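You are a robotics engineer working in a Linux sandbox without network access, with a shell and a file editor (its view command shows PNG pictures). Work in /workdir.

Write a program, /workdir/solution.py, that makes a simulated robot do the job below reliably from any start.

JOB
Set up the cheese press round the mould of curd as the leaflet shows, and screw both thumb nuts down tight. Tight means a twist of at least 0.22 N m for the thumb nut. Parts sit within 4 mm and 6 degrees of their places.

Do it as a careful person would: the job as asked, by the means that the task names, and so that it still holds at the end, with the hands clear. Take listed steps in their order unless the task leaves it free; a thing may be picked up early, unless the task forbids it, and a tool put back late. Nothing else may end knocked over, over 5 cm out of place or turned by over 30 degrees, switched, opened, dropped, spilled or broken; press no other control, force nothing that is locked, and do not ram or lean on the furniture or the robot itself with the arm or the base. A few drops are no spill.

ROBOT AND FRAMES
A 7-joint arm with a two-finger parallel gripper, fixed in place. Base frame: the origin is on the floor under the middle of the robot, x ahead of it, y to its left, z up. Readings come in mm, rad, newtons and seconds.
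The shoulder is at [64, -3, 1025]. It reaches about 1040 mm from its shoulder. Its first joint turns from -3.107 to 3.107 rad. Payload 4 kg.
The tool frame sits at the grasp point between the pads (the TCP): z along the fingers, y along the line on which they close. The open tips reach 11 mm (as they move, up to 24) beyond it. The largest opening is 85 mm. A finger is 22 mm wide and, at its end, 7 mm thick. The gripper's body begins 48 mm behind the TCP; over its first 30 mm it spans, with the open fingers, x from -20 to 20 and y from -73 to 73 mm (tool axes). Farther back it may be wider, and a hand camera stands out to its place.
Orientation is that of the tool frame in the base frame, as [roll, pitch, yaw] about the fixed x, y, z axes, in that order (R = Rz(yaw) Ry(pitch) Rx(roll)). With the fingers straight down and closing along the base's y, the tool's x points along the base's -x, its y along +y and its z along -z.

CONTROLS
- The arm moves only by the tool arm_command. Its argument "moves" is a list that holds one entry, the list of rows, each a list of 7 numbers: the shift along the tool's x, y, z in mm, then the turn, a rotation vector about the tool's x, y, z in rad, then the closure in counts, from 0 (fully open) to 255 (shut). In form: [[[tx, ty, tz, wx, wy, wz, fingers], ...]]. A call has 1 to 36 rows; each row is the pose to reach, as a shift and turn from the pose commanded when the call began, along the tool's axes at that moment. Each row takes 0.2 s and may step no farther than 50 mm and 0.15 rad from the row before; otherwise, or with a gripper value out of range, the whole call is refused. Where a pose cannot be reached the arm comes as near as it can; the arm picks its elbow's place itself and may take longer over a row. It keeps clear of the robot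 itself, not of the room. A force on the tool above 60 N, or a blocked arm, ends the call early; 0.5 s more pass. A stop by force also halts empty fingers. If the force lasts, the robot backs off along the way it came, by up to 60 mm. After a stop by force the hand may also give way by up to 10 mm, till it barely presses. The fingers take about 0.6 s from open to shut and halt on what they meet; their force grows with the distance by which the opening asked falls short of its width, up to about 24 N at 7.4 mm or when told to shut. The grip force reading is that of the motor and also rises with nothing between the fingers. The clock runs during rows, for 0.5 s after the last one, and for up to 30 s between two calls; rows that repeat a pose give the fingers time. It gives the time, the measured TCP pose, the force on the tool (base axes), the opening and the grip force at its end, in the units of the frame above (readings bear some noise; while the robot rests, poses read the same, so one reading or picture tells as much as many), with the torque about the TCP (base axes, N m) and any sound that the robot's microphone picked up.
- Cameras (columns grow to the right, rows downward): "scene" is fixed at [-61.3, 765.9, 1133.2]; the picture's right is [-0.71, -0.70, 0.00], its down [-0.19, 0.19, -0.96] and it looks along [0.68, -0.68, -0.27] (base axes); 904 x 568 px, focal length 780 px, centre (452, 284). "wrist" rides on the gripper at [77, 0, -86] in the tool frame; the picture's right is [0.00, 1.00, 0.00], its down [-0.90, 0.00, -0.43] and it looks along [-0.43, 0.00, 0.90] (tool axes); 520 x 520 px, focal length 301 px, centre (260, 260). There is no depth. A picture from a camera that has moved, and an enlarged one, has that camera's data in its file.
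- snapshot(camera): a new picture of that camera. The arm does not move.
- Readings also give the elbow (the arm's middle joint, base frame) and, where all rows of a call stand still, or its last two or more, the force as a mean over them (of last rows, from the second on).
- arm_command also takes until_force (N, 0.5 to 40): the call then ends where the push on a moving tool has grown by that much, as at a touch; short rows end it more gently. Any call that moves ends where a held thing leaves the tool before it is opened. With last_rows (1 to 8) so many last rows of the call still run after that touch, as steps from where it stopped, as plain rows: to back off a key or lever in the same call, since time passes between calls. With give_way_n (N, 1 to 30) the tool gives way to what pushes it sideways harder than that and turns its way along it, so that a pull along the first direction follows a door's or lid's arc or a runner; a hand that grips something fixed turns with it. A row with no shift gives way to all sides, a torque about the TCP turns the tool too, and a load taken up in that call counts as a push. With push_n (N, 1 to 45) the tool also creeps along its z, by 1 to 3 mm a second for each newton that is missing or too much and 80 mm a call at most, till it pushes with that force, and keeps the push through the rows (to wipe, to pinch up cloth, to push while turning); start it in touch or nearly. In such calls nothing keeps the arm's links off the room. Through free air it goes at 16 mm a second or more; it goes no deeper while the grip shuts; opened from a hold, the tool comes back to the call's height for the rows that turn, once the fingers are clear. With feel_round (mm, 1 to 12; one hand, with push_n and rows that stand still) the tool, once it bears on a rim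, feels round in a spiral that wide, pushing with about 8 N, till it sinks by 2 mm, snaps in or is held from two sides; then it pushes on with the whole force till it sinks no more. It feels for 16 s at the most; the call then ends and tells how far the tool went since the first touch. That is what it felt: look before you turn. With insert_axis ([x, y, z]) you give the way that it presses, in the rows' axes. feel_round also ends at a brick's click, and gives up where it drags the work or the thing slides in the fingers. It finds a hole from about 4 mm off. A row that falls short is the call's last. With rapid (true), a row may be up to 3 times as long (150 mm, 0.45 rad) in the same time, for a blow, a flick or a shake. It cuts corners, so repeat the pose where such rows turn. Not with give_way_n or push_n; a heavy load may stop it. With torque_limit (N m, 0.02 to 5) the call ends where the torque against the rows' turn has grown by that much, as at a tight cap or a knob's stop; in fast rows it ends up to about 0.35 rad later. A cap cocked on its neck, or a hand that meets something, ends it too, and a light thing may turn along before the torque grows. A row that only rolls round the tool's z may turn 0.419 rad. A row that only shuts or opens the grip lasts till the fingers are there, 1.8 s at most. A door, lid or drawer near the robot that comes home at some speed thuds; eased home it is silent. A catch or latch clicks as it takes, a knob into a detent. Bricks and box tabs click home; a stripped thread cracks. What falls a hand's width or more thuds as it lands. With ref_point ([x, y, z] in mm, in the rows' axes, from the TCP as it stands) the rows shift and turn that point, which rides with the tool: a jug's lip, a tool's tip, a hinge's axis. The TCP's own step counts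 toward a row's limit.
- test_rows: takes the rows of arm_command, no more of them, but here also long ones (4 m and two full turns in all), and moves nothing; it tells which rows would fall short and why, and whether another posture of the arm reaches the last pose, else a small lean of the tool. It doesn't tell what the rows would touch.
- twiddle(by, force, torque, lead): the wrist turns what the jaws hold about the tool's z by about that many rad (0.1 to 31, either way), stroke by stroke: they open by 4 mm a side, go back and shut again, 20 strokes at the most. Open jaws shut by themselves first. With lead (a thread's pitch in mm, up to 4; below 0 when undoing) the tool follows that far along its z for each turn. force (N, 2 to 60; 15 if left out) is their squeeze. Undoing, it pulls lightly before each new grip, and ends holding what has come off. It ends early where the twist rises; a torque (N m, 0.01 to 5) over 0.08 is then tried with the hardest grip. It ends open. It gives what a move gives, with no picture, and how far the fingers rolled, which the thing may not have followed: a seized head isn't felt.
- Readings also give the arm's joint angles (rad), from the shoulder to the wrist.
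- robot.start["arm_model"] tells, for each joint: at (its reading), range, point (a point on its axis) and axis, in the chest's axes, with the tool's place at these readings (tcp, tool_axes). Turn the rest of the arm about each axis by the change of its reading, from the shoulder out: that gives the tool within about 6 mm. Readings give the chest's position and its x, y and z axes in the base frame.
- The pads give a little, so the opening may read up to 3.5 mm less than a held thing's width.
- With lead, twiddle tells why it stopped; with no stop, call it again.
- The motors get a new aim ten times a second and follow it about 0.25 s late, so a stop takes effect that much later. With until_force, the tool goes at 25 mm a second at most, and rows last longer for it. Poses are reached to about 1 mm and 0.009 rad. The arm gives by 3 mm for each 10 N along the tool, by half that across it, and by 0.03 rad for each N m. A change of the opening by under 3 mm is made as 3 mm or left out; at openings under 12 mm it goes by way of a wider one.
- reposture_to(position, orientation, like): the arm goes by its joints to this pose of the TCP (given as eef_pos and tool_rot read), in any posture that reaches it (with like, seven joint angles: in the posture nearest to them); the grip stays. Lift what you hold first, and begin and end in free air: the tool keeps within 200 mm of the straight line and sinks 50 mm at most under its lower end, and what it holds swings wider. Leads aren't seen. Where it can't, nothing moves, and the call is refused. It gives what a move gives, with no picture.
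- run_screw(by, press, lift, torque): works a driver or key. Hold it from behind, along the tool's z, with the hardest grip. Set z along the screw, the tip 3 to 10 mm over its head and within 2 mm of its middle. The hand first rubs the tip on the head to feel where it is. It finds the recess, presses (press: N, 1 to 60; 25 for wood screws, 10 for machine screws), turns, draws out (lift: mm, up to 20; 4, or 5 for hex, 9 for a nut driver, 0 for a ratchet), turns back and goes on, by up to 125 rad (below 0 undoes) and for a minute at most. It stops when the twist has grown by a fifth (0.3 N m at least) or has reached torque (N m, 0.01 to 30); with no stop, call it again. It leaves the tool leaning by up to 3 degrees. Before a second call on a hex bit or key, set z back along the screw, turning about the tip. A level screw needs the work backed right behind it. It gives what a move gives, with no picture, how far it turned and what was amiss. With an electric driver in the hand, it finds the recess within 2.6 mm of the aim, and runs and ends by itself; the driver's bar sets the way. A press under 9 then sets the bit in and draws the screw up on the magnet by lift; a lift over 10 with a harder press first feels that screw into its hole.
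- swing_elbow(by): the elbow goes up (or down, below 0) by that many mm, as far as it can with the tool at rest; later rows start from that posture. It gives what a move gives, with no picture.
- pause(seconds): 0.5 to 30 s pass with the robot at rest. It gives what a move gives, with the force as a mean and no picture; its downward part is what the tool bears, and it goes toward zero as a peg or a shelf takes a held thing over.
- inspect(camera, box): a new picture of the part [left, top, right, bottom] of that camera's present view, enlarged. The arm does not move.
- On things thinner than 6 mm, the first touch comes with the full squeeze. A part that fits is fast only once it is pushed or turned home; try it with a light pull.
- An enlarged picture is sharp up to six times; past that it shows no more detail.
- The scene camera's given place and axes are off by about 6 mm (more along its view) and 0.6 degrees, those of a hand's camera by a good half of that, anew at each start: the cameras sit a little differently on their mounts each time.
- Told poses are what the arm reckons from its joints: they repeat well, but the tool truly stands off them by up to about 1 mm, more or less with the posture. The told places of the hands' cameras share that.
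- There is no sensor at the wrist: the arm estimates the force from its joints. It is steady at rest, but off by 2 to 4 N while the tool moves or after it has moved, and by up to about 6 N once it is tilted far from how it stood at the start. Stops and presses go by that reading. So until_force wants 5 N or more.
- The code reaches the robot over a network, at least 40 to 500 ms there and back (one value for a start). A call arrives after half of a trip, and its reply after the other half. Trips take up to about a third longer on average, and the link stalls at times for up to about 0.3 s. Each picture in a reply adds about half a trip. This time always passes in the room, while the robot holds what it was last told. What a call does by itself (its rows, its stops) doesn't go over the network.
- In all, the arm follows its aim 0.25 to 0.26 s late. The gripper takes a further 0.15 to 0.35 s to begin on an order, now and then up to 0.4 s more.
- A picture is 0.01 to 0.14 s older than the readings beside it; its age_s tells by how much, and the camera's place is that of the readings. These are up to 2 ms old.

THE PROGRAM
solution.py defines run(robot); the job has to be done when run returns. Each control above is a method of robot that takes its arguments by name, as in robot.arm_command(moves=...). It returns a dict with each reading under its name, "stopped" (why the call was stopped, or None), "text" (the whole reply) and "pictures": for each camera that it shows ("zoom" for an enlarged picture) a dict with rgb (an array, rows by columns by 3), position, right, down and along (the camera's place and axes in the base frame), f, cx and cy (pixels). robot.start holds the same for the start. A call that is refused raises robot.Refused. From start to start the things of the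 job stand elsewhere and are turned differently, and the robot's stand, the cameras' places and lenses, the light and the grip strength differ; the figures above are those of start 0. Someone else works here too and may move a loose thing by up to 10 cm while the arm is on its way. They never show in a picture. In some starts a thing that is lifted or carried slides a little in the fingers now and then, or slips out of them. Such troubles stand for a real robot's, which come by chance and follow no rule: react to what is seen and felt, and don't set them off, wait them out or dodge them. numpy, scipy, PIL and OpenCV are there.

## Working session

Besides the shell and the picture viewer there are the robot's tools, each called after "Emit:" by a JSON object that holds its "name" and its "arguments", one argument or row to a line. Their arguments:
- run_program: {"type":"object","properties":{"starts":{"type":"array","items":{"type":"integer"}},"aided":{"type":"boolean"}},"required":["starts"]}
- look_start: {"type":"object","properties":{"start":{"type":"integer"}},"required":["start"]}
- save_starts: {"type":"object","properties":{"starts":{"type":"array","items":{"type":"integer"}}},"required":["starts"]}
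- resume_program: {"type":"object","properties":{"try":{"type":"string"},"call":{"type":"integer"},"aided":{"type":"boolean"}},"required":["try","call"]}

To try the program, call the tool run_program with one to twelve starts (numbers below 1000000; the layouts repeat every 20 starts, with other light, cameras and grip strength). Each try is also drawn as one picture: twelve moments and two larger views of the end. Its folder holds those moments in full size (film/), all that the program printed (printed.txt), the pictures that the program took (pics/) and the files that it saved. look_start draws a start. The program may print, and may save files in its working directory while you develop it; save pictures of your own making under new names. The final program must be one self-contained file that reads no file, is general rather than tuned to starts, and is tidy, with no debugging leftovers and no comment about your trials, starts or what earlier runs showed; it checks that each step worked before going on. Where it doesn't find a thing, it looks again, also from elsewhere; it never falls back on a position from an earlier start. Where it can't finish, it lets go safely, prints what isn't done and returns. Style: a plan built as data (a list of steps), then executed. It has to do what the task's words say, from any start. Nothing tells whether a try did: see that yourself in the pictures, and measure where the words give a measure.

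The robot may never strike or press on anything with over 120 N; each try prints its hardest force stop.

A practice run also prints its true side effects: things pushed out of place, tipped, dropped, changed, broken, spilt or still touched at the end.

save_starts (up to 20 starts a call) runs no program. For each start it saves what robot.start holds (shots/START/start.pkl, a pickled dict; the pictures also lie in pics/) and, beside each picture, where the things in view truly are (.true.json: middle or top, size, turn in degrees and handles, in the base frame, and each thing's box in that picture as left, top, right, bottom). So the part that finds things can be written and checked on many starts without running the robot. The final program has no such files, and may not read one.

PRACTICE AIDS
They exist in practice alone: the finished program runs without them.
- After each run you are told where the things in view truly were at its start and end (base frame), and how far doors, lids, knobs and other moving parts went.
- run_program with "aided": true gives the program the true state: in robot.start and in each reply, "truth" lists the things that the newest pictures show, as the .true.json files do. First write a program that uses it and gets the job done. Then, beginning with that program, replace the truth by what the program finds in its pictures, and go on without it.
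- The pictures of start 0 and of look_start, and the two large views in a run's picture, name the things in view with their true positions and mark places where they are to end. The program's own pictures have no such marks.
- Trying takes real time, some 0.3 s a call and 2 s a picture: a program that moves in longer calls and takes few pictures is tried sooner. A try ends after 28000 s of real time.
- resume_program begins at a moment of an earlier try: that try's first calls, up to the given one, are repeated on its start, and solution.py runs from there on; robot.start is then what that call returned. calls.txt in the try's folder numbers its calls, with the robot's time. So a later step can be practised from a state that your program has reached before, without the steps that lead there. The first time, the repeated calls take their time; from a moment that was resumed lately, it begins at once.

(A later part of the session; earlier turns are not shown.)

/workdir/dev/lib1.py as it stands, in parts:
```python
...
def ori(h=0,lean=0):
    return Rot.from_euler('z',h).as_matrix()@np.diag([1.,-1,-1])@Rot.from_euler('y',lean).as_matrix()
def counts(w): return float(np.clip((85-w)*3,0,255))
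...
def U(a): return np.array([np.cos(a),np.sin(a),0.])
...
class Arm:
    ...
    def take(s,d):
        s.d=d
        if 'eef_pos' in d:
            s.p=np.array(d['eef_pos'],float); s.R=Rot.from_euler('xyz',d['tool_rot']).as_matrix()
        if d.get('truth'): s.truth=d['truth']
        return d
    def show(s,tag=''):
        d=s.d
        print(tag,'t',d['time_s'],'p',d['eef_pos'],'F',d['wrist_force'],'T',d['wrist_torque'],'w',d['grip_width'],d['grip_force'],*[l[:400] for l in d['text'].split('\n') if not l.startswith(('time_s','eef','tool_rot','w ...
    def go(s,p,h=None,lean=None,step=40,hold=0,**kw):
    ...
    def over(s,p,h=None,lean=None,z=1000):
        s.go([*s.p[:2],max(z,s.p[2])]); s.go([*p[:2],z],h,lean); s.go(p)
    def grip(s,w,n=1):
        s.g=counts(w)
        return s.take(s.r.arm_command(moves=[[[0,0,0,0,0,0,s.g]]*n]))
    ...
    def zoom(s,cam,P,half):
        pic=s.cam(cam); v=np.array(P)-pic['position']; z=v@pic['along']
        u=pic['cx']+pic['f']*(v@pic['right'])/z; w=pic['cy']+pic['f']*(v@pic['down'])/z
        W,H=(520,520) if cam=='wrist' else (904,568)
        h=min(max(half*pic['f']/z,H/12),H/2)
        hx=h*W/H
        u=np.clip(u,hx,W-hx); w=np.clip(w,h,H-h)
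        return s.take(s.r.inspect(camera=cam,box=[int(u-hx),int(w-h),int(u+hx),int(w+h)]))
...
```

View /workdir/v/b.png

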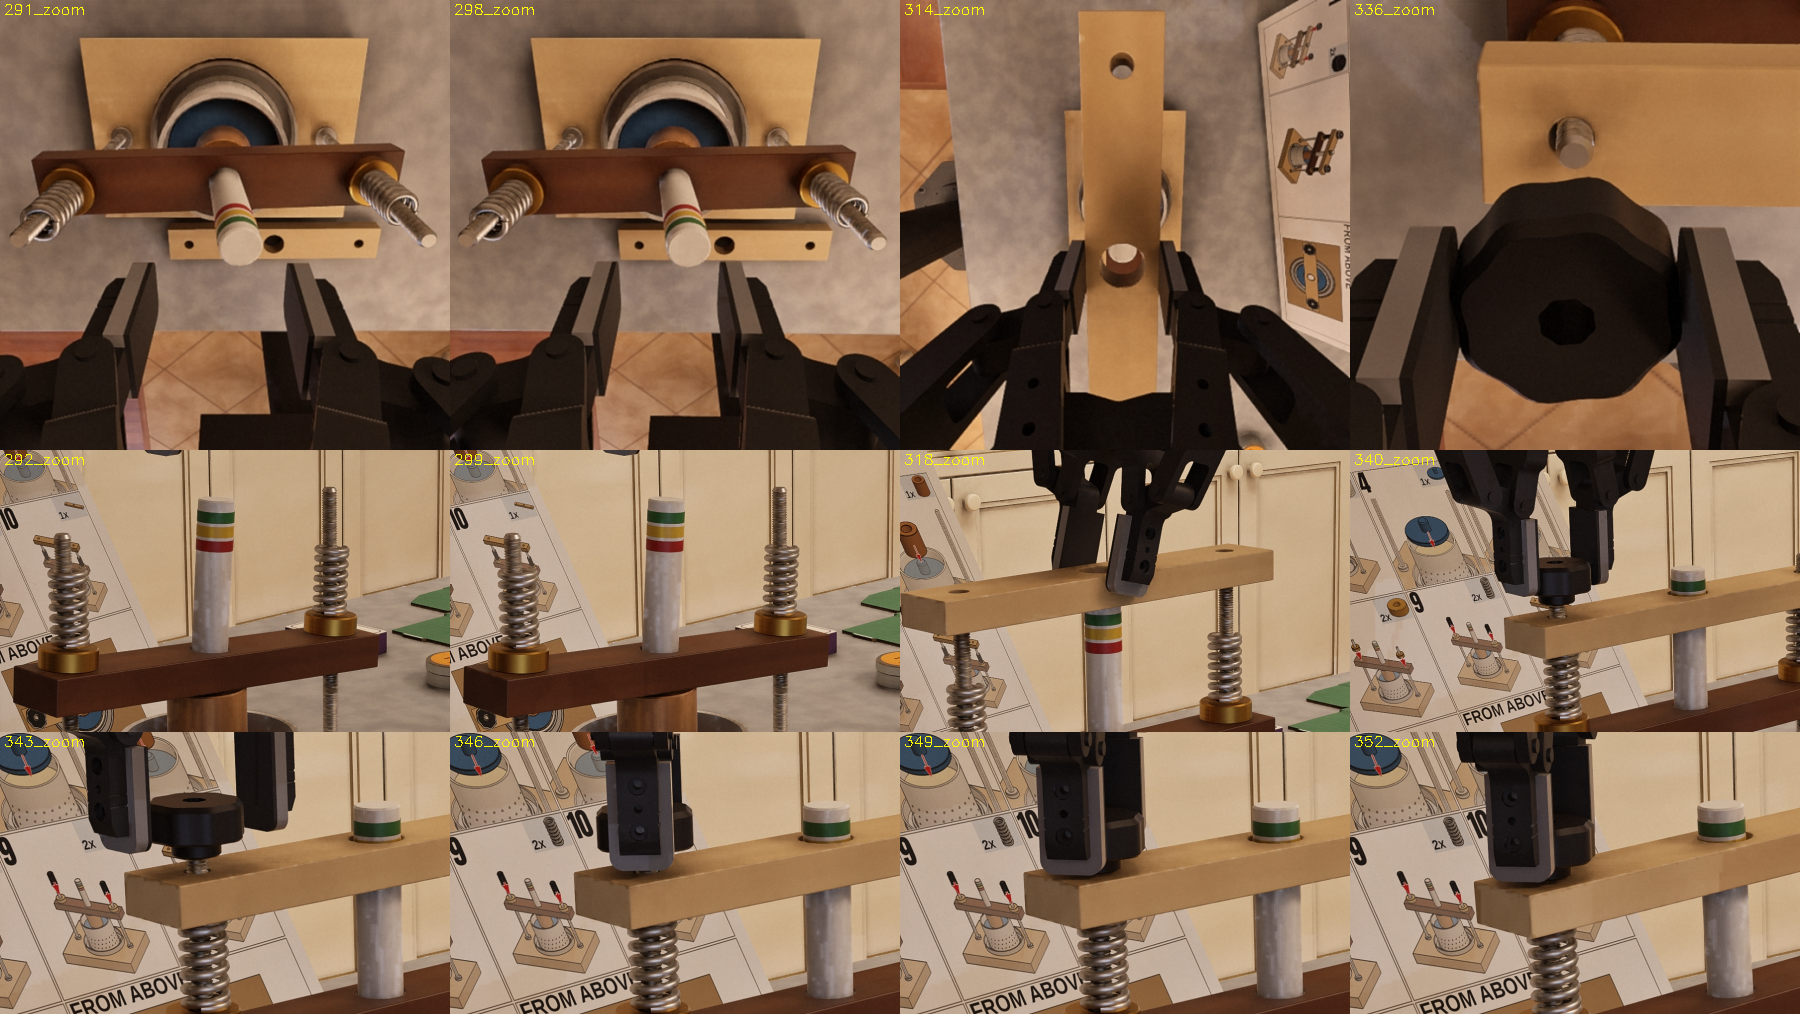

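```bash
cd /workdir; tail -3 runs/007_start0/calls.txt
cat dev/lib1.py > solution.py; cat >> solution.py <<'E'
def run(robot):
    a=Arm(robot); t0=time.time()
    B=np.array([619,180,0.]); by=np.pi/2
    P=lambda x,y,z: np.array([x,y,z],float)
    rods=[B+U(by)*85,B-U(by)*85]
    def tw(**k):
        a.take(robot.twiddle(**k)); a.show('tw %s'%k); print(a.d['tool_rot'],round(time.time()-t0))
        a.h+=(np.arctan2(a.R[1,0],a.R[0,0])-a.h+np.pi)%(2*np.pi)-np.pi; a.g=counts(a.d['grip_width'])
    a.grip(50); a.go(a.p+Z*40); a.go(P(502,-242,1010),0,0); a.go(P(502,-242,800)); a.go(P(502,-242,771),step=10); a.grip(0,2)
    a.over(rods[1]+Z*1000,0,0,z=1020); a.go(rods[1]+Z*1000); a.go(rods[1]+Z*975,step=3,until_force=8); a.show('touch')
    a.zoom('scene',rods[1]+Z*950,50)
    a.grip(48,2)
    c=a.p+a.R[:,2]*17; a.go(c-ori(0,.105)[:,2]*17,0,.105); a.show('leaned')
    for k in range(4):
        tw(by=31,lead=1.25,torque=0.35); a.zoom('scene',rods[1]+Z*950,50)
        print([(x['name'][:9],x['centre'],x['yaw'],x['tilt']) for x in a.truth if any(n in x['name'] for n in('nut','base','bar'))])
        if 'twist' in a.d['text'] or 'torque' in str(a.d['stopped']): break
E
```

```text
306 499.5 s inspect
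307 559.9 s twiddle
308 560.0 s inspect
```

Emit:
{"name": "resume_program", "arguments": {
  "try": "runs/007_start0",
  "call": 307,
  "aided": true
}}

```text
start 0: the program ran to its end; ended at 814 s after 22 calls; force stops 0; side effects: none; picture: runs/008_start0/film.png
truly, at the start (base frame, mm): cheese press base middle [619.0, 179.0, 848.0], turned -90.0 degrees; gauge post middle [573.0, -189.0, 782.0], turned -105.0 degrees; whey pan middle [656.0, 408.0, 749.0], turned 170.0 degrees; cheese mould middle [485.0, 371.0, 776.0], turned 168.0 degrees; follower disc middle [653.0, -59.0, 753.0], turned 46.0 degrees; pusher block middle [495.0, -157.0, 760.0], turned 106.0 degrees; dark press bar middle [438.0, 156.0, 749.0], turned -96.0 degrees; pale top bar middle [507.0, 129.0, 748.0], turned -90.0 degrees; brass spring seat middle [437.0, -72.0, 745.0], turned 82.0 degrees; coil spring middle [725.0, 26.0, 758.0], turned 30.0 degrees; brass spring seat middle [558.0, -101.0, 745.0], turned -103.0 degrees; coil spring middle [487.0, -73.0, 758.0], turned 9.0 degrees; thumb nut middle [721.0, -165.0, 750.0], turned -151.0 degrees; thumb nut middle [502.0, -242.0, 750.0], turned -138.0 degrees
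truly, at the end (base frame, mm): cheese press base middle [619.0, 179.0, 848.0], turned -90.0 degrees; gauge post middle [619.0, 180.0, 916.0], turned -104.0 degrees; whey pan middle [619.0, 179.0, 774.0], turned 169.0 degrees; cheese mould middle [619.0, 180.0, 805.0], turned 167.0 degrees; follower disc middle [620.0, 179.0, 831.0], turned 46.0 degrees; pusher block middle [620.0, 179.0, 846.0], turned 105.0 degrees; dark press bar middle [619.0, 179.0, 875.0], turned -90.0 degrees; pale top bar middle [619.0, 179.0, 938.0], turned -90.0 degrees; brass spring seat middle [620.0, 265.0, 888.0], turned 81.0 degrees; coil spring middle [620.0, 263.0, 911.0], turned 23.0 degrees; brass spring seat middle [619.0, 95.0, 890.0], turned -104.0 degrees; coil spring middle [619.0, 95.0, 913.0], turned 8.0 degrees; thumb nut middle [620.0, 264.0, 955.0], turned 71.0 degrees; thumb nut middle [619.0, 94.0, 957.0], turned -100.0 degrees; leaflet middle [917.0, 208.0, 873.0], turned -80.0 degrees
truly, parts that move: green mailer right lid wing turns from 90 (shut) to 0 (open) degrees: 0 at the start, 0 to 0 on the way, 0 at the end
touch t 579.6 p [618.5, 94.6, 984.7] F [0.9, 0.2, 2.1] T [-0.08, 0.01, 0.18] w 35.1 23.2 stopped in row 9: the force on the tool changed by as much as was asked; the commanded pose now lies on the row's line, as far along as the tool got
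leaned t 581.8 p [617.1, 95.0, 985.1] F [-0.6, 0.1, 0.1] T [0.24, -0.07, 0.18] w 48.1 0.0
tw {'by': 31, 'lead': 1.25, 'torque': 0.35} t 647.9 p [618.4, 95.6, 983.3] F [-0.3, -1.1, -0.4] T [0.27, 0.12, 0.0] w 52.2 0.0 mean force: [-0.3, -1.18, -0.34] fingers rolled: 15.708 strokes: 6
[-3.13, 0.101, -3.136] 145
[('cheese pr', [619.0, 180.0, 848.0], -90.0, 0), ('dark pres', [619.0, 179.0, 876.0], -90.0, 2), ('pale top ', [619.0, 180.0, 939.0], -90.0, 2), ('thumb nut', [619.0, 265.0, 955.0], 65.0, 0), ('thumb nut', [619.0, 95.0, 961.0], 45.0, 0)]
tw {'by': 31, 'lead': 1.25, 'torque': 0.35} t 728.8 p [618.3, 95.0, 981.3] F [0.0, -1.1, -1.1] T [0.24, -0.15, 0.08] w 52.5 0.0 mean force: [0.38, -0.99, -0.8] fingers rolled: 10.524 strokes: 8
[-3.064, -0.052, -1.103] 302
[('cheese pr', [619.0, 180.0, 848.0], -90.0, 0), ('dark pres', [619.0, 180.0, 875.0], -90.0, 1), ('pale top ', [619.0, 180.0, 938.0], -90.0, 1), ('thumb nut', [620.0, 265.0, 955.0], 65.0, 0), ('thumb nut', [619.0, 95.0, 958.0], 101.0, 0)]
tw {'by': 31, 'lead': 1.25, 'torque': 0.35} t 785.2 p [618.9, 94.8, 980.4] F [0.4, -0.8, -0.2] T [0.34, 0.22, 0.08] w 53.3 0.0 mean force: [0.38, -0.79, -0.23] fingers rolled: 5.166 strokes: 7 stopped: it turns too hard, or the strokes slip, at about 0.28 N m
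[-3.138, -0.085, -0.313] 436
[('cheese pr', [619.0, 179.0, 848.0], -90.0, 0), ('dark pres', [619.0, 180.0, 875.0], -90.0, 1), ('pale top ', [619.0, 179.0, 938.0], -90.0, 1), ('thumb nut', [620.0, 264.0, 955.0], 70.0, 0), ('thumb nut', [619.0, 94.0, 957.0], 87.0, 0)]
tw {'by': 31, 'lead': 1.25, 'torque': 0.35} t 813.8 p [619.3, 94.7, 980.0] F [-0.6, -0.7, -0.3] T [0.23, 0.07, -0.01] w 52.2 0.1 mean force: [-0.54, -0.75, -0.34] fingers rolled: 3.019 strokes: 4 stopped: the twist at the wrist rose to the torque asked for
[-3.135, -0.082, -0.457] 501
[('cheese pr', [619.0, 179.0, 848.0], -90.0, 0), ('dark pres', [619.0, 179.0, 875.0], -90.0, 1), ('pale top ', [619.0, 179.0, 938.0], -90.0, 1), ('thumb nut', [620.0, 264.0, 955.0], 71.0, 0), ('thumb nut', [619.0, 94.0, 957.0], -100.0, 0)]
```

```bash
cd /workdir; cat dev/lib1.py > solution.py; cat >> solution.py <<'E'
def run(robot):
    a=Arm(robot); t0=time.time(); log=[]; T0=list(a.truth)
    def rec(tag):
        pic=list(a.d['pictures'].values())[-1]
        log.append(dict(tag=tag,pic=pic,p=a.p,R=a.R,w=a.d.get('grip_width'),truth=a.d['truth'],q=q))
    a.go([*a.p[:2],1110]); a.go([450,-200,1110],0,.44); 
    for x,ys in ((440,(-200,20,240,460)),(660,(400,200,0,-200))):
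        for y in ys:
            a.go([x,y,1090],0,.44); q=a.d['joint angles']; a.take(robot.inspect(camera='wrist',box=[90,0,430,340])); rec('survey')
    b=[x for x in T0 if 'base' in x['name']][0]; B=np.array([*b['centre'][:2],0.]); az=np.arctan2(B[1],B[0]-60)
    cam=np.array([77,0,-86.3])
    for h,lean,dist,z in ((az,.35,330,770),(az+2.2,0,380,800),(az-2.2,0,380,800),(az,0,330,800)):
        R=ori(h,lean); al=R@[-.30,0,.954]
        p=B+Z*z-al*dist-R@cam
        if h==az and lean==0: p[:2]-=U(az)[:2]*50
        p[2]=max(p[2],1000)
        a.go(p,h,lean); q=a.d['joint angles']; a.zoom('wrist',B+Z*800,170); rec('calib'); print(a.p,p)
    for t in T0:
        if not any(n in t['name'] for n in ('pan','mould','disc','block','bar','seat','spring','nut','post')): continue
        c=np.array(t['centre']); az=np.arctan2(c[1],c[0]-60); R=ori(az,.25); p=c-R@[-.42,0,.907]*(330 if c[2]<770 else 310)-R@cam
        p[2]=max(p[2],990)
        a.go([*a.p[:2],max(a.p[2],1000)]) if a.p[2]<985 else None
        a.go(p,az,.25); q=a.d['joint angles']; a.zoom('wrist',c,max(t['size'][0]/2+20,50)); rec(t['name'])
    pickle.dump(log,open('log.pkl','wb')); print(time.time()-t0)
E
```

```text
(no output)
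```

Emit:
{"name": "run_program", "arguments": {
  "starts": [1,2,3,4,5,6,7,8,9,10,11,12],
  "aided": true
}}

```text
start 1: the program ran to its end; ended at 82 s after 54 calls; force stops 0; side effects: none; picture: runs/009_start1/film.png
truly, at the start (base frame, mm): cheese press base middle [649.0, 269.0, 848.0], turned -101.0 degrees; gauge post middle [514.0, 47.0, 782.0], turned -116.0 degrees; whey pan middle [695.0, 535.0, 749.0], turned 170.0 degrees; cheese mould middle [493.0, 556.0, 776.0], turned -16.0 degrees; follower disc middle [751.0, 3.0, 753.0], turned 93.0 degrees; pusher block middle [576.0, -133.0, 760.0], turned 146.0 degrees; dark press bar middle [448.0, 327.0, 749.0], turned -93.0 degrees; pale top bar middle [516.0, 247.0, 748.0], turned -88.0 degrees; brass spring seat middle [850.0, -26.0, 745.0], turned -32.0 degrees; coil spring middle [743.0, 93.0, 758.0], turned 95.0 degrees; brass spring seat middle [460.0, 52.0, 745.0], turned -12.0 degrees; coil spring middle [407.0, 164.0, 758.0], turned 62.0 degrees; thumb nut middle [502.0, -45.0, 750.0], turned 101.0 degrees; thumb nut middle [583.0, 63.0, 750.0], turned 73.0 degrees
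truly, at the end (base frame, mm): cheese press base middle [649.0, 269.0, 848.0], turned -101.0 degrees; gauge post middle [514.0, 47.0, 782.0], turned -116.0 degrees; whey pan middle [695.0, 535.0, 749.0], turned 170.0 degrees; cheese mould middle [493.0, 556.0, 776.0], turned -16.0 degrees; follower disc middle [751.0, 3.0, 753.0], turned 93.0 degrees; pusher block middle [576.0, -133.0, 760.0], turned 146.0 degrees; dark press bar middle [448.0, 327.0, 749.0], turned -93.0 degrees; pale top bar middle [516.0, 247.0, 748.0], turned -88.0 degrees; brass spring seat middle [850.0, -26.0, 745.0], turned -32.0 degrees; coil spring middle [743.0, 93.0, 758.0], turned 95.0 degrees; brass spring seat middle [460.0, 52.0, 745.0], turned -12.0 degrees; coil spring middle [407.0, 164.0, 758.0], turned 62.0 degrees; thumb nut middle [502.0, -45.0, 750.0], turned 101.0 degrees; thumb nut middle [583.0, 63.0, 750.0], turned 73.0 degrees; salve tin middle [830.0, -95.0, 749.0], turned 90.0 degrees; green mailer right lid wing middle [704.0, -293.0, 741.0], turned to 0.0 degrees (shut 90.0, open 0.0)
truly, parts that move: green mailer tuck flap turns from 90 (shut) to 0 (open) degrees: -0 at the start, -0 to -0 on the way, -0 at the end; green mailer right lid wing turns from 90 (shut) to 0 (open) degrees: 0 at the start, 0 to 0 on the way, 0 at the end
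[ 596.5  244.3 1000.2] [ 596.52120463  245.03260449 1000.        ]
[ 616.9  287.1 1076.5] [ 616.76597897  287.16501825 1076.22      ]
[ 641.4  232.4 1076. ] [ 641.62070515  232.74333154 1076.22      ]
[ 623.6  257.  1028.1] [ 623.53051186  257.36792477 1028.52      ]
52.36543560028076

start 2: the program ran to its end; ended at 80 s after 54 calls; force stops 0; side effects: none; picture: runs/009_start2/film.png
truly, at the start (base frame, mm): cheese press base middle [579.0, 103.0, 848.0], turned -89.0 degrees; gauge post middle [542.0, -239.0, 782.0], turned -110.0 degrees; whey pan middle [621.0, 370.0, 749.0], turned -90.0 degrees; cheese mould middle [431.0, 316.0, 776.0], turned -114.0 degrees; follower disc middle [574.0, -124.0, 753.0], turned -166.0 degrees; pusher block middle [679.0, -165.0, 760.0], turned 4.0 degrees; dark press bar middle [388.0, 112.0, 749.0], turned -92.0 degrees; pale top bar middle [462.0, 100.0, 748.0], turned -90.0 degrees; brass spring seat middle [439.0, -162.0, 745.0], turned -165.0 degrees; coil spring middle [610.0, 276.0, 758.0], turned 179.0 degrees; brass spring seat middle [418.0, -48.0, 745.0], turned -5.0 degrees; coil spring middle [604.0, -301.0, 758.0], turned -175.0 degrees; thumb nut middle [366.0, -113.0, 750.0], turned 124.0 degrees; thumb nut middle [517.0, -296.0, 750.0], turned -30.0 degrees; leaflet middle [838.0, 21.0, 873.0], turned -86.0 degrees
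truly, at the end (base frame, mm): cheese press base middle [579.0, 103.0, 848.0], turned -89.0 degrees; gauge post middle [542.0, -239.0, 782.0], turned -110.0 degrees; whey pan middle [621.0, 370.0, 749.0], turned -90.0 degrees; cheese mould middle [431.0, 316.0, 776.0], turned -114.0 degrees; follower disc middle [574.0, -124.0, 753.0], turned -166.0 degrees; pusher block middle [679.0, -165.0, 760.0], turned 4.0 degrees; dark press bar middle [388.0, 112.0, 749.0], turned -92.0 degrees; pale top bar middle [462.0, 100.0, 748.0], turned -90.0 degrees; brass spring seat middle [439.0, -162.0, 745.0], turned -165.0 degrees; coil spring middle [610.0, 276.0, 758.0], turned 179.0 degrees; brass spring seat middle [418.0, -48.0, 745.0], turned -5.0 degrees; coil spring middle [604.0, -301.0, 758.0], turned -175.0 degrees; thumb nut middle [366.0, -113.0, 750.0], turned 124.0 degrees; thumb nut middle [517.0, -296.0, 750.0], turned -30.0 degrees; green mailer right lid wing middle [654.0, -493.0, 741.0], turned to 0.0 degrees (shut 90.0, open 0.0); salve tin middle [780.0, -295.0, 749.0], turned 90.0 degrees
truly, parts that move: green mailer right lid wing turns from 90 (shut) to 0 (open) degrees: 0 at the start, 0 to 0 on the way, 0 at the end
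[ 522.6   92.3 1000.1] [ 522.41083562   91.76939512 1000.        ]
[ 552.5  128.  1075.2] [ 551.81880344  128.10343709 1076.22      ]
[ 562.6   69.6 1075.5] [ 563.46519235   69.41920562 1076.22      ]
[ 551.7   97.7 1029.2] [ 551.53563005   97.5494603  1028.52      ]
51.12034606933594

start 3: the program ran to its end; ended at 81 s after 54 calls; force stops 0; side effects: none; picture: runs/009_start3/film.png
truly, at the start (base frame, mm): cheese press base middle [672.0, 153.0, 848.0], turned -89.0 degrees; gauge post middle [705.0, -135.0, 782.0], turned -56.0 degrees; whey pan middle [682.0, 423.0, 749.0], turned 69.0 degrees; cheese mould middle [492.0, 330.0, 776.0], turned -19.0 degrees; follower disc middle [708.0, -39.0, 753.0], turned 69.0 degrees; pusher block middle [617.0, -210.0, 760.0], turned -103.0 degrees; dark press bar middle [433.0, 123.0, 749.0], turned -94.0 degrees; pale top bar middle [553.0, 152.0, 748.0], turned -90.0 degrees; brass spring seat middle [452.0, -119.0, 745.0], turned -106.0 degrees; coil spring middle [580.0, -64.0, 758.0], turned -160.0 degrees; brass spring seat middle [534.0, -135.0, 745.0], turned 65.0 degrees; coil spring middle [409.0, -43.0, 758.0], turned -59.0 degrees; thumb nut middle [545.0, -13.0, 750.0], turned -171.0 degrees; thumb nut middle [761.0, -171.0, 750.0], turned 94.0 degrees
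truly, at the end (base frame, mm): cheese press base middle [672.0, 153.0, 848.0], turned -89.0 degrees; gauge post middle [705.0, -135.0, 782.0], turned -56.0 degrees; whey pan middle [682.0, 423.0, 749.0], turned 69.0 degrees; cheese mould middle [492.0, 330.0, 776.0], turned -19.0 degrees; follower disc middle [708.0, -39.0, 753.0], turned 69.0 degrees; pusher block middle [617.0, -210.0, 760.0], turned -103.0 degrees; dark press bar middle [433.0, 123.0, 749.0], turned -94.0 degrees; pale top bar middle [553.0, 152.0, 748.0], turned -90.0 degrees; brass spring seat middle [452.0, -119.0, 745.0], turned -106.0 degrees; coil spring middle [580.0, -64.0, 758.0], turned -160.0 degrees; brass spring seat middle [534.0, -135.0, 745.0], turned 65.0 degrees; coil spring middle [409.0, -43.0, 758.0], turned -59.0 degrees; thumb nut middle [545.0, -13.0, 750.0], turned -171.0 degrees; thumb nut middle [761.0, -171.0, 750.0], turned 94.0 degrees; salve tin middle [830.0, -245.0, 749.0], turned 90.0 degrees; plum leather box middle [960.0, -245.0, 749.0], turned -178.0 degrees
truly, parts that move: green mailer right lid wing turns from 90 (shut) to 0 (open) degrees: 0 at the start, 0 to 0 on the way, 0 at the end
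[ 616.5  137.5 1000.2] [ 616.02975571  139.00743893 1000.        ]
[ 643.6  177.1 1075.6] [ 643.62029234  176.74009674 1076.22      ]
[ 657.7  118.6 1076.8] [ 658.13089171  118.69769927 1076.22      ]
[ 645.   147.2 1027.9] [ 644.83601    146.2090025 1028.52     ]
50.755802392959595

start 4: the program crashed; ended at 40 s after 27 calls; force stops 0; side effects: none; picture: runs/009_start4/film.png
truly, at the start (base frame, mm): cheese press base middle [687.0, 240.0, 848.0], turned -81.0 degrees; gauge post middle [582.0, -74.0, 782.0], turned -125.0 degrees; whey pan middle [717.0, 492.0, 749.0], turned -111.0 degrees; cheese mould middle [530.0, 491.0, 776.0], turned 33.0 degrees; follower disc middle [741.0, 34.0, 753.0], turned -146.0 degrees; pusher block middle [499.0, -127.0, 760.0], turned 31.0 degrees; dark press bar middle [488.0, 278.0, 749.0], turned -96.0 degrees; pale top bar middle [554.0, 242.0, 748.0], turned -91.0 degrees; brass spring seat middle [607.0, 6.0, 745.0], turned -84.0 degrees; coil spring middle [745.0, -100.0, 758.0], turned 73.0 degrees; brass spring seat middle [604.0, -180.0, 745.0], turned -117.0 degrees; coil spring middle [518.0, 112.0, 758.0], turned 91.0 degrees; thumb nut middle [502.0, -55.0, 750.0], turned -112.0 degrees; thumb nut middle [543.0, 29.0, 750.0], turned 94.0 degrees
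truly, at the end (base frame, mm): cheese press base middle [687.0, 240.0, 848.0], turned -81.0 degrees; gauge post middle [582.0, -74.0, 782.0], turned -125.0 degrees; whey pan middle [717.0, 492.0, 749.0], turned -111.0 degrees; cheese mould middle [530.0, 491.0, 776.0], turned 33.0 degrees; follower disc middle [741.0, 34.0, 753.0], turned -146.0 degrees; pusher block middle [499.0, -127.0, 760.0], turned 31.0 degrees; dark press bar middle [488.0, 278.0, 749.0], turned -96.0 degrees; pale top bar middle [554.0, 242.0, 748.0], turned -91.0 degrees; brass spring seat middle [607.0, 6.0, 745.0], turned -84.0 degrees; coil spring middle [745.0, -100.0, 758.0], turned 73.0 degrees; brass spring seat middle [604.0, -180.0, 745.0], turned -117.0 degrees; coil spring middle [518.0, 112.0, 758.0], turned 91.0 degrees; thumb nut middle [502.0, -55.0, 750.0], turned -112.0 degrees; thumb nut middle [543.0, 29.0, 750.0], turned 94.0 degrees; leaflet middle [967.0, 264.0, 873.0], turned -83.0 degrees
truly, parts that move: green mailer right lid wing turns from 90 (shut) to 0 (open) degrees: 0 at the start, 0 to 0 on the way, 0 at the end
[634.  220.3 998.7] [ 633.11951927  219.37589255 1000.        ]
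[ 651.9  253.4 1066.2] [ 655.97048423  260.15363866 1076.22      ]
[ 666.9  221.7 1071.2] [ 677.35814579  204.27837283 1076.22      ]
Traceback (most recent call last):
  File "solution.py", line 76, in run
    a.go(p,h,lean); q=a.d['joint angles']; a.zoom('wrist',B+Z*800,170); rec('calib'); print(a.p,p)
    ~~~~^^^^^^^^^^
  File "solution.py", line 33, in go
    d=s.take(s.r.arm_command(moves=[rows],**kw))
             ~~~~~~~~~~~~~~~^^^^^^^^^^^^^^^^^^^
Refused: row 1 steps farther than a row can; nothing moved

start 5: the program ran to its end; ended at 87 s after 54 calls; force stops 0; side effects: none; picture: runs/009_start5/film.png
truly, at the start (base frame, mm): cheese press base middle [647.0, 268.0, 848.0], turned -104.0 degrees; gauge post middle [584.0, 10.0, 782.0], turned -119.0 degrees; whey pan middle [691.0, 490.0, 749.0], turned -100.0 degrees; cheese mould middle [506.0, 500.0, 776.0], turned 148.0 degrees; follower disc middle [712.0, -136.0, 753.0], turned 172.0 degrees; pusher block middle [539.0, -162.0, 760.0], turned -108.0 degrees; dark press bar middle [441.0, 224.0, 749.0], turned 93.0 degrees; pale top bar middle [512.0, 250.0, 748.0], turned -90.0 degrees; brass spring seat middle [425.0, 57.0, 745.0], turned 88.0 degrees; coil spring middle [737.0, 4.0, 758.0], turned 18.0 degrees; brass spring seat middle [699.0, 78.0, 745.0], turned -135.0 degrees; coil spring middle [489.0, 62.0, 758.0], turned 170.0 degrees; thumb nut middle [527.0, -16.0, 750.0], turned -36.0 degrees; thumb nut middle [638.0, 42.0, 750.0], turned 69.0 degrees
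truly, at the end (base frame, mm): cheese press base middle [647.0, 268.0, 848.0], turned -104.0 degrees; gauge post middle [584.0, 10.0, 782.0], turned -119.0 degrees; whey pan middle [691.0, 490.0, 749.0], turned -100.0 degrees; cheese mould middle [506.0, 500.0, 776.0], turned 148.0 degrees; follower disc middle [712.0, -136.0, 753.0], turned 172.0 degrees; pusher block middle [539.0, -162.0, 760.0], turned -108.0 degrees; dark press bar middle [441.0, 224.0, 749.0], turned 93.0 degrees; pale top bar middle [512.0, 250.0, 748.0], turned -90.0 degrees; brass spring seat middle [425.0, 57.0, 745.0], turned 88.0 degrees; coil spring middle [737.0, 4.0, 758.0], turned 18.0 degrees; brass spring seat middle [699.0, 78.0, 745.0], turned -135.0 degrees; coil spring middle [489.0, 62.0, 758.0], turned 170.0 degrees; thumb nut middle [527.0, -16.0, 750.0], turned -36.0 degrees; thumb nut middle [638.0, 42.0, 750.0], turned 69.0 degrees; salve tin middle [830.0, -145.0, 749.0], turned 90.0 degrees; leaflet middle [887.0, 257.0, 873.0], turned -88.0 degrees
truly, parts that move: green mailer right lid wing turns from 90 (shut) to 0 (open) degrees: 0 at the start, 0 to 0 on the way, 0 at the end
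[597.6 242.6 997.8] [ 594.51827961  244.03901011 1000.        ]
[ 615.   287.2 1075.6] [ 614.76819639  286.16895253 1076.22      ]
[ 640.2  232.  1075.7] [ 639.6162798   231.74423251 1076.22      ]
[ 621.2  256.6 1029. ] [ 621.52909227  256.37103361 1028.52      ]
53.74082851409912

start 6: the program crashed; ended at 31 s after 25 calls; force stops 0; side effects: none; picture: runs/009_start6/film.png
truly, at the start (base frame, mm): cheese press base middle [706.0, 161.0, 848.0], turned 103.0 degrees; gauge post middle [637.0, -108.0, 782.0], turned -104.0 degrees; whey pan middle [725.0, 402.0, 749.0], turned -86.0 degrees; cheese mould middle [535.0, 410.0, 776.0], turned -180.0 degrees; follower disc middle [762.0, -43.0, 753.0], turned -96.0 degrees; pusher block middle [765.0, -142.0, 760.0], turned -46.0 degrees; dark press bar middle [505.0, 81.0, 749.0], turned -86.0 degrees; pale top bar middle [562.0, 150.0, 748.0], turned -90.0 degrees; brass spring seat middle [548.0, -84.0, 745.0], turned -138.0 degrees; coil spring middle [452.0, 15.0, 758.0], turned -155.0 degrees; brass spring seat middle [484.0, -138.0, 745.0], turned 175.0 degrees; coil spring middle [742.0, -251.0, 758.0], turned 3.0 degrees; thumb nut middle [628.0, -41.0, 750.0], turned 145.0 degrees; thumb nut middle [571.0, -157.0, 750.0], turned 88.0 degrees; leaflet middle [526.0, -565.0, 873.0], turned 90.0 degrees; green mailer right lid wing middle [754.0, -443.0, 741.0], turned to 0.0 degrees (shut 90.0, open 0.0)
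truly, at the end (base frame, mm): cheese press base middle [706.0, 161.0, 848.0], turned 103.0 degrees; gauge post middle [637.0, -108.0, 782.0], turned -104.0 degrees; whey pan middle [725.0, 402.0, 749.0], turned -86.0 degrees; cheese mould middle [535.0, 410.0, 776.0], turned -180.0 degrees; follower disc middle [762.0, -43.0, 753.0], turned -96.0 degrees; pusher block middle [765.0, -142.0, 760.0], turned -46.0 degrees; dark press bar middle [505.0, 81.0, 749.0], turned -86.0 degrees; pale top bar middle [562.0, 150.0, 748.0], turned -90.0 degrees; brass spring seat middle [548.0, -84.0, 745.0], turned -138.0 degrees; coil spring middle [452.0, 15.0, 758.0], turned -155.0 degrees; brass spring seat middle [484.0, -138.0, 745.0], turned 175.0 degrees; coil spring middle [742.0, -251.0, 758.0], turned 3.0 degrees; thumb nut middle [628.0, -41.0, 750.0], turned 145.0 degrees; thumb nut middle [571.0, -157.0, 750.0], turned 88.0 degrees; leaflet middle [966.0, 154.0, 873.0], turned -104.0 degrees
truly, parts that move: green mailer right lid wing turns from 90 (shut) to 0 (open) degrees: 0 at the start, 0 to 0 on the way, 0 at the end
[651.7 146.4 997.9] [ 650.01957562  147.04822241 1000.        ]
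[ 676.1  185.3 1075.7] [ 677.63759684  184.76076782 1076.22      ]
Traceback (most recent call last):
  File "solution.py", line 76, in run
    a.go(p,h,lean); q=a.d['joint angles']; a.zoom('wrist',B+Z*800,170); rec('calib'); print(a.p,p)
    ~~~~^^^^^^^^^^
  File "solution.py", line 33, in go
    d=s.take(s.r.arm_command(moves=[rows],**kw))
             ~~~~~~~~~~~~~~~^^^^^^^^^^^^^^^^^^^
Refused: row 1 steps farther than a row can; nothing moved

start 7: the program crashed; ended at 51 s after 27 calls; force stops 0; side effects: none; picture: runs/009_start7/film.png
truly, at the start (base frame, mm): cheese press base middle [663.0, 281.0, 848.0], turned -93.0 degrees; gauge post middle [696.0, 54.0, 782.0], turned -63.0 degrees; whey pan middle [703.0, 514.0, 749.0], turned -25.0 degrees; cheese mould middle [482.0, 443.0, 776.0], turned -7.0 degrees; follower disc middle [738.0, -34.0, 753.0], turned -64.0 degrees; pusher block middle [526.0, -67.0, 760.0], turned -126.0 degrees; dark press bar middle [419.0, 222.0, 749.0], turned -92.0 degrees; pale top bar middle [507.0, 189.0, 748.0], turned -92.0 degrees; brass spring seat middle [645.0, -144.0, 745.0], turned -66.0 degrees; coil spring middle [633.0, 20.0, 758.0], turned 9.0 degrees; brass spring seat middle [776.0, 159.0, 745.0], turned -7.0 degrees; coil spring middle [698.0, 121.0, 758.0], turned 48.0 degrees; thumb nut middle [581.0, 107.0, 750.0], turned 60.0 degrees; thumb nut middle [448.0, 27.0, 750.0], turned 140.0 degrees
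truly, at the end (base frame, mm): cheese press base middle [663.0, 281.0, 848.0], turned -93.0 degrees; gauge post middle [696.0, 54.0, 782.0], turned -63.0 degrees; whey pan middle [703.0, 514.0, 749.0], turned -25.0 degrees; cheese mould middle [482.0, 443.0, 776.0], turned -7.0 degrees; follower disc middle [738.0, -34.0, 753.0], turned -64.0 degrees; pusher block middle [526.0, -67.0, 760.0], turned -126.0 degrees; dark press bar middle [419.0, 222.0, 749.0], turned -92.0 degrees; pale top bar middle [507.0, 189.0, 748.0], turned -92.0 degrees; brass spring seat middle [645.0, -144.0, 745.0], turned -66.0 degrees; coil spring middle [633.0, 20.0, 758.0], turned 9.0 degrees; brass spring seat middle [776.0, 159.0, 745.0], turned -7.0 degrees; coil spring middle [698.0, 121.0, 758.0], turned 48.0 degrees; thumb nut middle [581.0, 107.0, 750.0], turned 60.0 degrees; thumb nut middle [448.0, 27.0, 750.0], turned 140.0 degrees; leaflet middle [924.0, 266.0, 873.0], turned -92.0 degrees
truly, parts that move: green mailer right lid wing turns from 90 (shut) to 0 (open) degrees: 0 at the start, 0 to 0 on the way, 0 at the end
[612.3 256.7 998.3] [ 610.70646531  256.63103939 1000.        ]
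[ 629.1  298.7 1076.2] [ 630.62768444  298.91739896 1076.22      ]
[ 645.1  264.1 1075.2] [ 655.89884264  244.68783173 1076.22      ]
Traceback (most recent call last):
  File "solution.py", line 76, in run
    a.go(p,h,lean); q=a.d['joint angles']; a.zoom('wrist',B+Z*800,170); rec('calib'); print(a.p,p)
    ~~~~^^^^^^^^^^
  File "solution.py", line 33, in go
    d=s.take(s.r.arm_command(moves=[rows],**kw))
             ~~~~~~~~~~~~~~~^^^^^^^^^^^^^^^^^^^
Refused: row 1 steps farther than a row can; nothing moved

start 8: the program ran to its end; ended at 80 s after 54 calls; force stops 0; side effects: none; picture: runs/009_start8/film.png
truly, at the start (base frame, mm): cheese press base middle [631.0, 236.0, 848.0], turned -95.0 degrees; gauge post middle [588.0, -45.0, 782.0], turned -78.0 degrees; whey pan middle [696.0, 484.0, 749.0], turned -99.0 degrees; cheese mould middle [538.0, 460.0, 776.0], turned 153.0 degrees; follower disc middle [713.0, -28.0, 753.0], turned -137.0 degrees; pusher block middle [689.0, -142.0, 760.0], turned -5.0 degrees; dark press bar middle [434.0, 315.0, 749.0], turned -90.0 degrees; pale top bar middle [503.0, 249.0, 748.0], turned -88.0 degrees; brass spring seat middle [852.0, 39.0, 745.0], turned -19.0 degrees; coil spring middle [687.0, 386.0, 758.0], turned 55.0 degrees; brass spring seat middle [562.0, 26.0, 745.0], turned -75.0 degrees; coil spring middle [436.0, -15.0, 758.0], turned 117.0 degrees; thumb nut middle [442.0, 136.0, 750.0], turned -162.0 degrees; thumb nut middle [513.0, -63.0, 750.0], turned -43.0 degrees
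truly, at the end (base frame, mm): cheese press base middle [631.0, 236.0, 848.0], turned -95.0 degrees; gauge post middle [588.0, -45.0, 782.0], turned -78.0 degrees; whey pan middle [696.0, 484.0, 749.0], turned -99.0 degrees; cheese mould middle [538.0, 460.0, 776.0], turned 153.0 degrees; follower disc middle [713.0, -28.0, 753.0], turned -137.0 degrees; pusher block middle [689.0, -142.0, 760.0], turned -5.0 degrees; dark press bar middle [434.0, 315.0, 749.0], turned -90.0 degrees; pale top bar middle [503.0, 249.0, 748.0], turned -88.0 degrees; brass spring seat middle [852.0, 39.0, 745.0], turned -19.0 degrees; coil spring middle [687.0, 386.0, 758.0], turned 55.0 degrees; brass spring seat middle [562.0, 26.0, 745.0], turned -75.0 degrees; coil spring middle [436.0, -15.0, 758.0], turned 117.0 degrees; thumb nut middle [442.0, 136.0, 750.0], turned -162.0 degrees; thumb nut middle [513.0, -63.0, 750.0], turned -43.0 degrees; salve tin middle [830.0, -145.0, 749.0], turned 90.0 degrees; green mailer right lid wing middle [704.0, -343.0, 741.0], turned to 0.0 degrees (shut 90.0, open 0.0)
truly, parts that move: green mailer right lid wing turns from 90 (shut) to 0 (open) degrees: 0 at the start, 0 to 0 on the way, 0 at the end
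[578.  212.8 999. ] [ 577.68177881  213.96304693 1000.        ]
[ 599.3  255.  1075.8] [ 599.45011714  255.32886161 1076.22      ]
[ 621.5  200.4 1076.6] [ 622.30293125  200.03667152 1076.22      ]
[ 605.1  225.8 1027.5] [ 605.12311406  225.30482473 1028.52      ]
53.9014618396759

start 9: the program ran to its end; ended at 75 s after 54 calls; force stops 0; side effects: none; picture: runs/009_start9/film.png
truly, at the start (base frame, mm): cheese press base middle [644.0, 117.0, 848.0], turned -98.0 degrees; gauge post middle [635.0, -182.0, 782.0], turned -57.0 degrees; whey pan middle [665.0, 350.0, 749.0], turned -95.0 degrees; cheese mould middle [509.0, 349.0, 776.0], turned -153.0 degrees; follower disc middle [668.0, -283.0, 753.0], turned -125.0 degrees; pusher block middle [550.0, -163.0, 760.0], turned 55.0 degrees; dark press bar middle [441.0, 110.0, 749.0], turned -92.0 degrees; pale top bar middle [512.0, 66.0, 748.0], turned -93.0 degrees; brass spring seat middle [623.0, -102.0, 745.0], turned -147.0 degrees; coil spring middle [421.0, -81.0, 758.0], turned 75.0 degrees; brass spring seat middle [575.0, -46.0, 745.0], turned 83.0 degrees; coil spring middle [465.0, -77.0, 758.0], turned 125.0 degrees; thumb nut middle [702.0, -83.0, 750.0], turned -43.0 degrees; thumb nut middle [837.0, -131.0, 750.0], turned -120.0 degrees; leaflet middle [476.0, -615.0, 873.0], turned 90.0 degrees
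truly, at the end (base frame, mm): cheese press base middle [644.0, 117.0, 848.0], turned -98.0 degrees; gauge post middle [635.0, -182.0, 782.0], turned -57.0 degrees; whey pan middle [665.0, 350.0, 749.0], turned -95.0 degrees; cheese mould middle [509.0, 349.0, 776.0], turned -153.0 degrees; follower disc middle [668.0, -283.0, 753.0], turned -125.0 degrees; pusher block middle [550.0, -163.0, 760.0], turned 55.0 degrees; dark press bar middle [441.0, 110.0, 749.0], turned -92.0 degrees; pale top bar middle [512.0, 66.0, 748.0], turned -93.0 degrees; brass spring seat middle [623.0, -102.0, 745.0], turned -147.0 degrees; coil spring middle [421.0, -81.0, 758.0], turned 75.0 degrees; brass spring seat middle [575.0, -46.0, 745.0], turned 83.0 degrees; coil spring middle [465.0, -77.0, 758.0], turned 125.0 degrees; thumb nut middle [702.0, -83.0, 750.0], turned -43.0 degrees; thumb nut middle [837.0, -131.0, 750.0], turned -120.0 degrees; salve tin middle [830.0, -295.0, 749.0], turned 90.0 degrees; leaflet middle [890.0, 136.0, 873.0], turned -90.0 degrees
truly, parts that move: green mailer right lid wing turns from 90 (shut) to 0 (open) degrees: 0 at the start, 0 to 0 on the way, 0 at the end
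[588.9 105.5 999.4] [ 587.43127667  105.66688248 1000.        ]
[ 617.   141.4 1075.2] [ 616.7733644   142.05414764 1076.22      ]
[ 628.6   82.6 1076. ] [ 628.52606121   83.391114   1076.22      ]
[ 616.2  111.8 1028.7] [ 616.54555069  111.49970793 1028.52      ]
49.73774480819702

start 10: the program ran to its end; ended at 85 s after 54 calls; force stops 0; side effects: none; picture: runs/009_start10/film.png
truly, at the start (base frame, mm): cheese press base middle [590.0, 100.0, 848.0], turned -90.0 degrees; gauge post middle [610.0, -227.0, 782.0], turned -97.0 degrees; whey pan middle [656.0, 363.0, 749.0], turned -64.0 degrees; cheese mould middle [463.0, 345.0, 776.0], turned 70.0 degrees; follower disc middle [686.0, -98.0, 753.0], turned -156.0 degrees; pusher block middle [404.0, -247.0, 760.0], turned -147.0 degrees; dark press bar middle [389.0, 148.0, 749.0], turned -87.0 degrees; pale top bar middle [447.0, 164.0, 748.0], turned -90.0 degrees; brass spring seat middle [532.0, -322.0, 745.0], turned -33.0 degrees; coil spring middle [714.0, 6.0, 758.0], turned -99.0 degrees; brass spring seat middle [424.0, -100.0, 745.0], turned -2.0 degrees; coil spring middle [555.0, -37.0, 758.0], turned 93.0 degrees; thumb nut middle [474.0, -193.0, 750.0], turned -170.0 degrees; thumb nut middle [704.0, -221.0, 750.0], turned -127.0 degrees
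truly, at the end (base frame, mm): cheese press base middle [590.0, 100.0, 848.0], turned -90.0 degrees; gauge post middle [610.0, -227.0, 782.0], turned -97.0 degrees; whey pan middle [656.0, 363.0, 749.0], turned -64.0 degrees; cheese mould middle [463.0, 345.0, 776.0], turned 70.0 degrees; follower disc middle [686.0, -98.0, 753.0], turned -156.0 degrees; pusher block middle [404.0, -247.0, 760.0], turned -147.0 degrees; dark press bar middle [389.0, 148.0, 749.0], turned -87.0 degrees; pale top bar middle [447.0, 164.0, 748.0], turned -90.0 degrees; brass spring seat middle [532.0, -322.0, 745.0], turned -33.0 degrees; coil spring middle [714.0, 6.0, 758.0], turned -99.0 degrees; brass spring seat middle [424.0, -100.0, 745.0], turned -2.0 degrees; coil spring middle [555.0, -37.0, 758.0], turned 93.0 degrees; thumb nut middle [474.0, -193.0, 750.0], turned -170.0 degrees; thumb nut middle [704.0, -221.0, 750.0], turned -127.0 degrees; salve tin middle [780.0, -295.0, 749.0], turned 90.0 degrees; plum leather box middle [910.0, -295.0, 749.0], turned -178.0 degrees
truly, parts that move: green mailer right lid wing turns from 90 (shut) to 0 (open) degrees: 0 at the start, 0 to 0 on the way, 0 at the end
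[532.   87.9 999.2] [ 533.30749059   89.30330011 1000.        ]
[ 563.4  124.9 1076.6] [ 563.05663446  125.35853019 1076.22      ]
[ 574.3   66.2 1076.4] [ 574.14935193   66.56712762 1076.22      ]
[ 562.2   95.  1028.6] [ 562.4854737    94.80857994 1028.52      ]
54.33720922470093

start 11: the program crashed; ended at 54 s after 33 calls; force stops 0; side effects: none; picture: runs/009_start11/film.png
truly, at the start (base frame, mm): cheese press base middle [642.0, 148.0, 848.0], turned -103.0 degrees; gauge post middle [578.0, -166.0, 782.0], turned -116.0 degrees; whey pan middle [775.0, 396.0, 749.0], turned -163.0 degrees; cheese mould middle [499.0, 400.0, 776.0], turned -150.0 degrees; follower disc middle [697.0, -55.0, 753.0], turned 171.0 degrees; pusher block middle [696.0, -155.0, 760.0], turned -160.0 degrees; dark press bar middle [432.0, 138.0, 749.0], turned 88.0 degrees; pale top bar middle [494.0, 154.0, 748.0], turned -94.0 degrees; brass spring seat middle [619.0, -30.0, 745.0], turned 79.0 degrees; coil spring middle [456.0, -20.0, 758.0], turned -103.0 degrees; brass spring seat middle [490.0, -160.0, 745.0], turned 162.0 degrees; coil spring middle [612.0, -110.0, 758.0], turned 45.0 degrees; thumb nut middle [522.0, -66.0, 750.0], turned 134.0 degrees; thumb nut middle [685.0, -258.0, 750.0], turned 108.0 degrees
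truly, at the end (base frame, mm): cheese press base middle [642.0, 148.0, 848.0], turned -103.0 degrees; gauge post middle [578.0, -166.0, 782.0], turned -116.0 degrees; whey pan middle [775.0, 396.0, 749.0], turned -163.0 degrees; cheese mould middle [499.0, 400.0, 776.0], turned -150.0 degrees; follower disc middle [697.0, -55.0, 753.0], turned 171.0 degrees; pusher block middle [696.0, -155.0, 760.0], turned -160.0 degrees; dark press bar middle [432.0, 138.0, 749.0], turned 88.0 degrees; pale top bar middle [494.0, 154.0, 748.0], turned -94.0 degrees; brass spring seat middle [619.0, -30.0, 745.0], turned 79.0 degrees; coil spring middle [456.0, -20.0, 758.0], turned -103.0 degrees; brass spring seat middle [490.0, -160.0, 745.0], turned 162.0 degrees; coil spring middle [612.0, -110.0, 758.0], turned 45.0 degrees; thumb nut middle [522.0, -66.0, 750.0], turned 134.0 degrees; thumb nut middle [685.0, -258.0, 750.0], turned 108.0 degrees; leaflet middle [910.0, 64.0, 873.0], turned -90.0 degrees
truly, parts that move: green mailer right lid wing turns from 90 (shut) to 0 (open) degrees: 0 at the start, 0 to 0 on the way, 0 at the end
[585.7 134.9 999.8] [ 586.08672449  133.78150382 1000.        ]
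[ 613.1  169.7 1076.4] [ 613.52464374  171.62528488 1076.22      ]
[ 628.3  113.5 1075.2] [ 628.26954287  113.64196532 1076.22      ]
[ 615.   140.9 1029.1] [ 614.86365861  141.09934961 1028.52      ]
Traceback (most recent call last):
  File "solution.py", line 82, in run
    a.go(p,az,.25); q=a.d['joint angles']; a.zoom('wrist',c,max(t['size'][0]/2+20,50)); rec(t['name'])
    ~~~~^^^^^^^^^^
  File "solution.py", line 33, in go
    d=s.take(s.r.arm_command(moves=[rows],**kw))
             ~~~~~~~~~~~~~~~^^^^^^^^^^^^^^^^^^^
Refused: row 1 steps farther than a row can; nothing moved

start 12: the program ran to its end; ended at 87 s after 54 calls; force stops 0; side effects: none; picture: runs/009_start12/film.png
truly, at the start (base frame, mm): cheese press base middle [613.0, 118.0, 848.0], turned -83.0 degrees; gauge post middle [515.0, -160.0, 782.0], turned -105.0 degrees; whey pan middle [636.0, 318.0, 749.0], turned -86.0 degrees; cheese mould middle [486.0, 346.0, 776.0], turned -71.0 degrees; follower disc middle [631.0, -125.0, 753.0], turned 18.0 degrees; pusher block middle [462.0, -131.0, 760.0], turned -20.0 degrees; dark press bar middle [378.0, 27.0, 749.0], turned -85.0 degrees; pale top bar middle [448.0, 148.0, 748.0], turned 86.0 degrees; brass spring seat middle [547.0, -76.0, 745.0], turned -165.0 degrees; coil spring middle [447.0, -16.0, 758.0], turned 6.0 degrees; brass spring seat middle [657.0, -227.0, 745.0], turned -154.0 degrees; coil spring middle [516.0, -285.0, 758.0], turned 101.0 degrees; thumb nut middle [421.0, -240.0, 750.0], turned -72.0 degrees; thumb nut middle [446.0, -64.0, 750.0], turned -78.0 degrees; leaflet middle [426.0, -615.0, 873.0], turned 90.0 degrees; green mailer right lid wing middle [654.0, -492.0, 741.0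], turned to 0.0 degrees (shut 90.0, open 0.0)
truly, at the end (base frame, mm): cheese press base middle [613.0, 118.0, 848.0], turned -83.0 degrees; gauge post middle [515.0, -160.0, 782.0], turned -105.0 degrees; whey pan middle [636.0, 318.0, 749.0], turned -86.0 degrees; cheese mould middle [486.0, 346.0, 776.0], turned -71.0 degrees; follower disc middle [631.0, -125.0, 753.0], turned 18.0 degrees; pusher block middle [462.0, -131.0, 760.0], turned -20.0 degrees; dark press bar middle [378.0, 27.0, 749.0], turned -85.0 degrees; pale top bar middle [448.0, 148.0, 748.0], turned 86.0 degrees; brass spring seat middle [547.0, -76.0, 745.0], turned -165.0 degrees; coil spring middle [447.0, -16.0, 758.0], turned 6.0 degrees; brass spring seat middle [657.0, -227.0, 745.0], turned -154.0 degrees; coil spring middle [516.0, -285.0, 758.0], turned 101.0 degrees; thumb nut middle [421.0, -240.0, 750.0], turned -72.0 degrees; thumb nut middle [446.0, -64.0, 750.0], turned -78.0 degrees
truly, parts that move: green mailer right lid wing turns from 90 (shut) to 0 (open) degrees: 0 at the start, 0 to 0 on the way, 0 at the end
[555.3 106.7 999.6] [ 556.577403    105.96045851 1000.        ]
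[ 586.1  142.8 1075.6] [ 585.46222696  142.71175947 1076.22      ]
[ 598.3   83.6 1076.7] [ 597.94750126   84.20026211 1076.22      ]
[ 584.4  112.2 1028. ] [ 585.61647005  112.15685979 1028.52      ]
52.302292585372925
```

```bash
cd /workdir; ls runs; ls runs/009*; tail -qn1 runs/0{09,1?,20}*/printed.txt; df -h . | tail -1
```

```text
002_start1
003_start0
004_start0
005_start0
006_start0
007_start0
008_start0
009_start1
009_start10
009_start11
009_start12
009_start2
009_start3
009_start4
009_start5
009_start6
009_start7
009_start8
009_start9
runs/009_start1:
calls.txt
film
film.png
log.pkl
pics
printed.txt
solution.py

runs/009_start10:
calls.txt
film
film.png
log.pkl
pics
printed.txt
solution.py

runs/009_start11:
calls.txt
film
film.png
pics
printed.txt
solution.py

runs/009_start12:
calls.txt
film
film.png
log.pkl
pics
printed.txt
solution.py

runs/009_start2:
calls.txt
film
film.png
log.pkl
pics
printed.txt
solution.py

runs/009_start3:
calls.txt
film
film.png
log.pkl
pics
printed.txt
solution.py

runs/009_start4:
calls.txt
film
film.png
pics
printed.txt
solution.py

runs/009_start5:
calls.txt
film
film.png
log.pkl
pics
printed.txt
solution.py

runs/009_start6:
calls.txt
film
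film.png
pics
printed.txt
solution.py

runs/009_start7:
calls.txt
film
film.png
pics
printed.txt
solution.py

runs/009_start8:
calls.txt
film
film.png
log.pkl
pics
printed.txt
solution.py

runs/009_start9:
calls.txt
film
film.png
log.pkl
pics
printed.txt
solution.py
52.36543560028076
54.33720922470093
Refused: row 1 steps farther than a row can; nothing moved
52.302292585372925
51.12034606933594
50.755802392959595
Refused: row 1 steps farther than a row can; nothing moved
53.74082851409912
Refused: row 1 steps farther than a row can; nothing moved
Refused: row 1 steps farther than a row can; nothing moved
53.9014618396759
49.73774480819702
/dev/vda        252G  1.9G   80G   3% /tail: cannot open 'runs/01?*/printed.txt' for reading: No such file or directory
tail: cannot open 'runs/020*/printed.txt' for reading: No such file or directory
```

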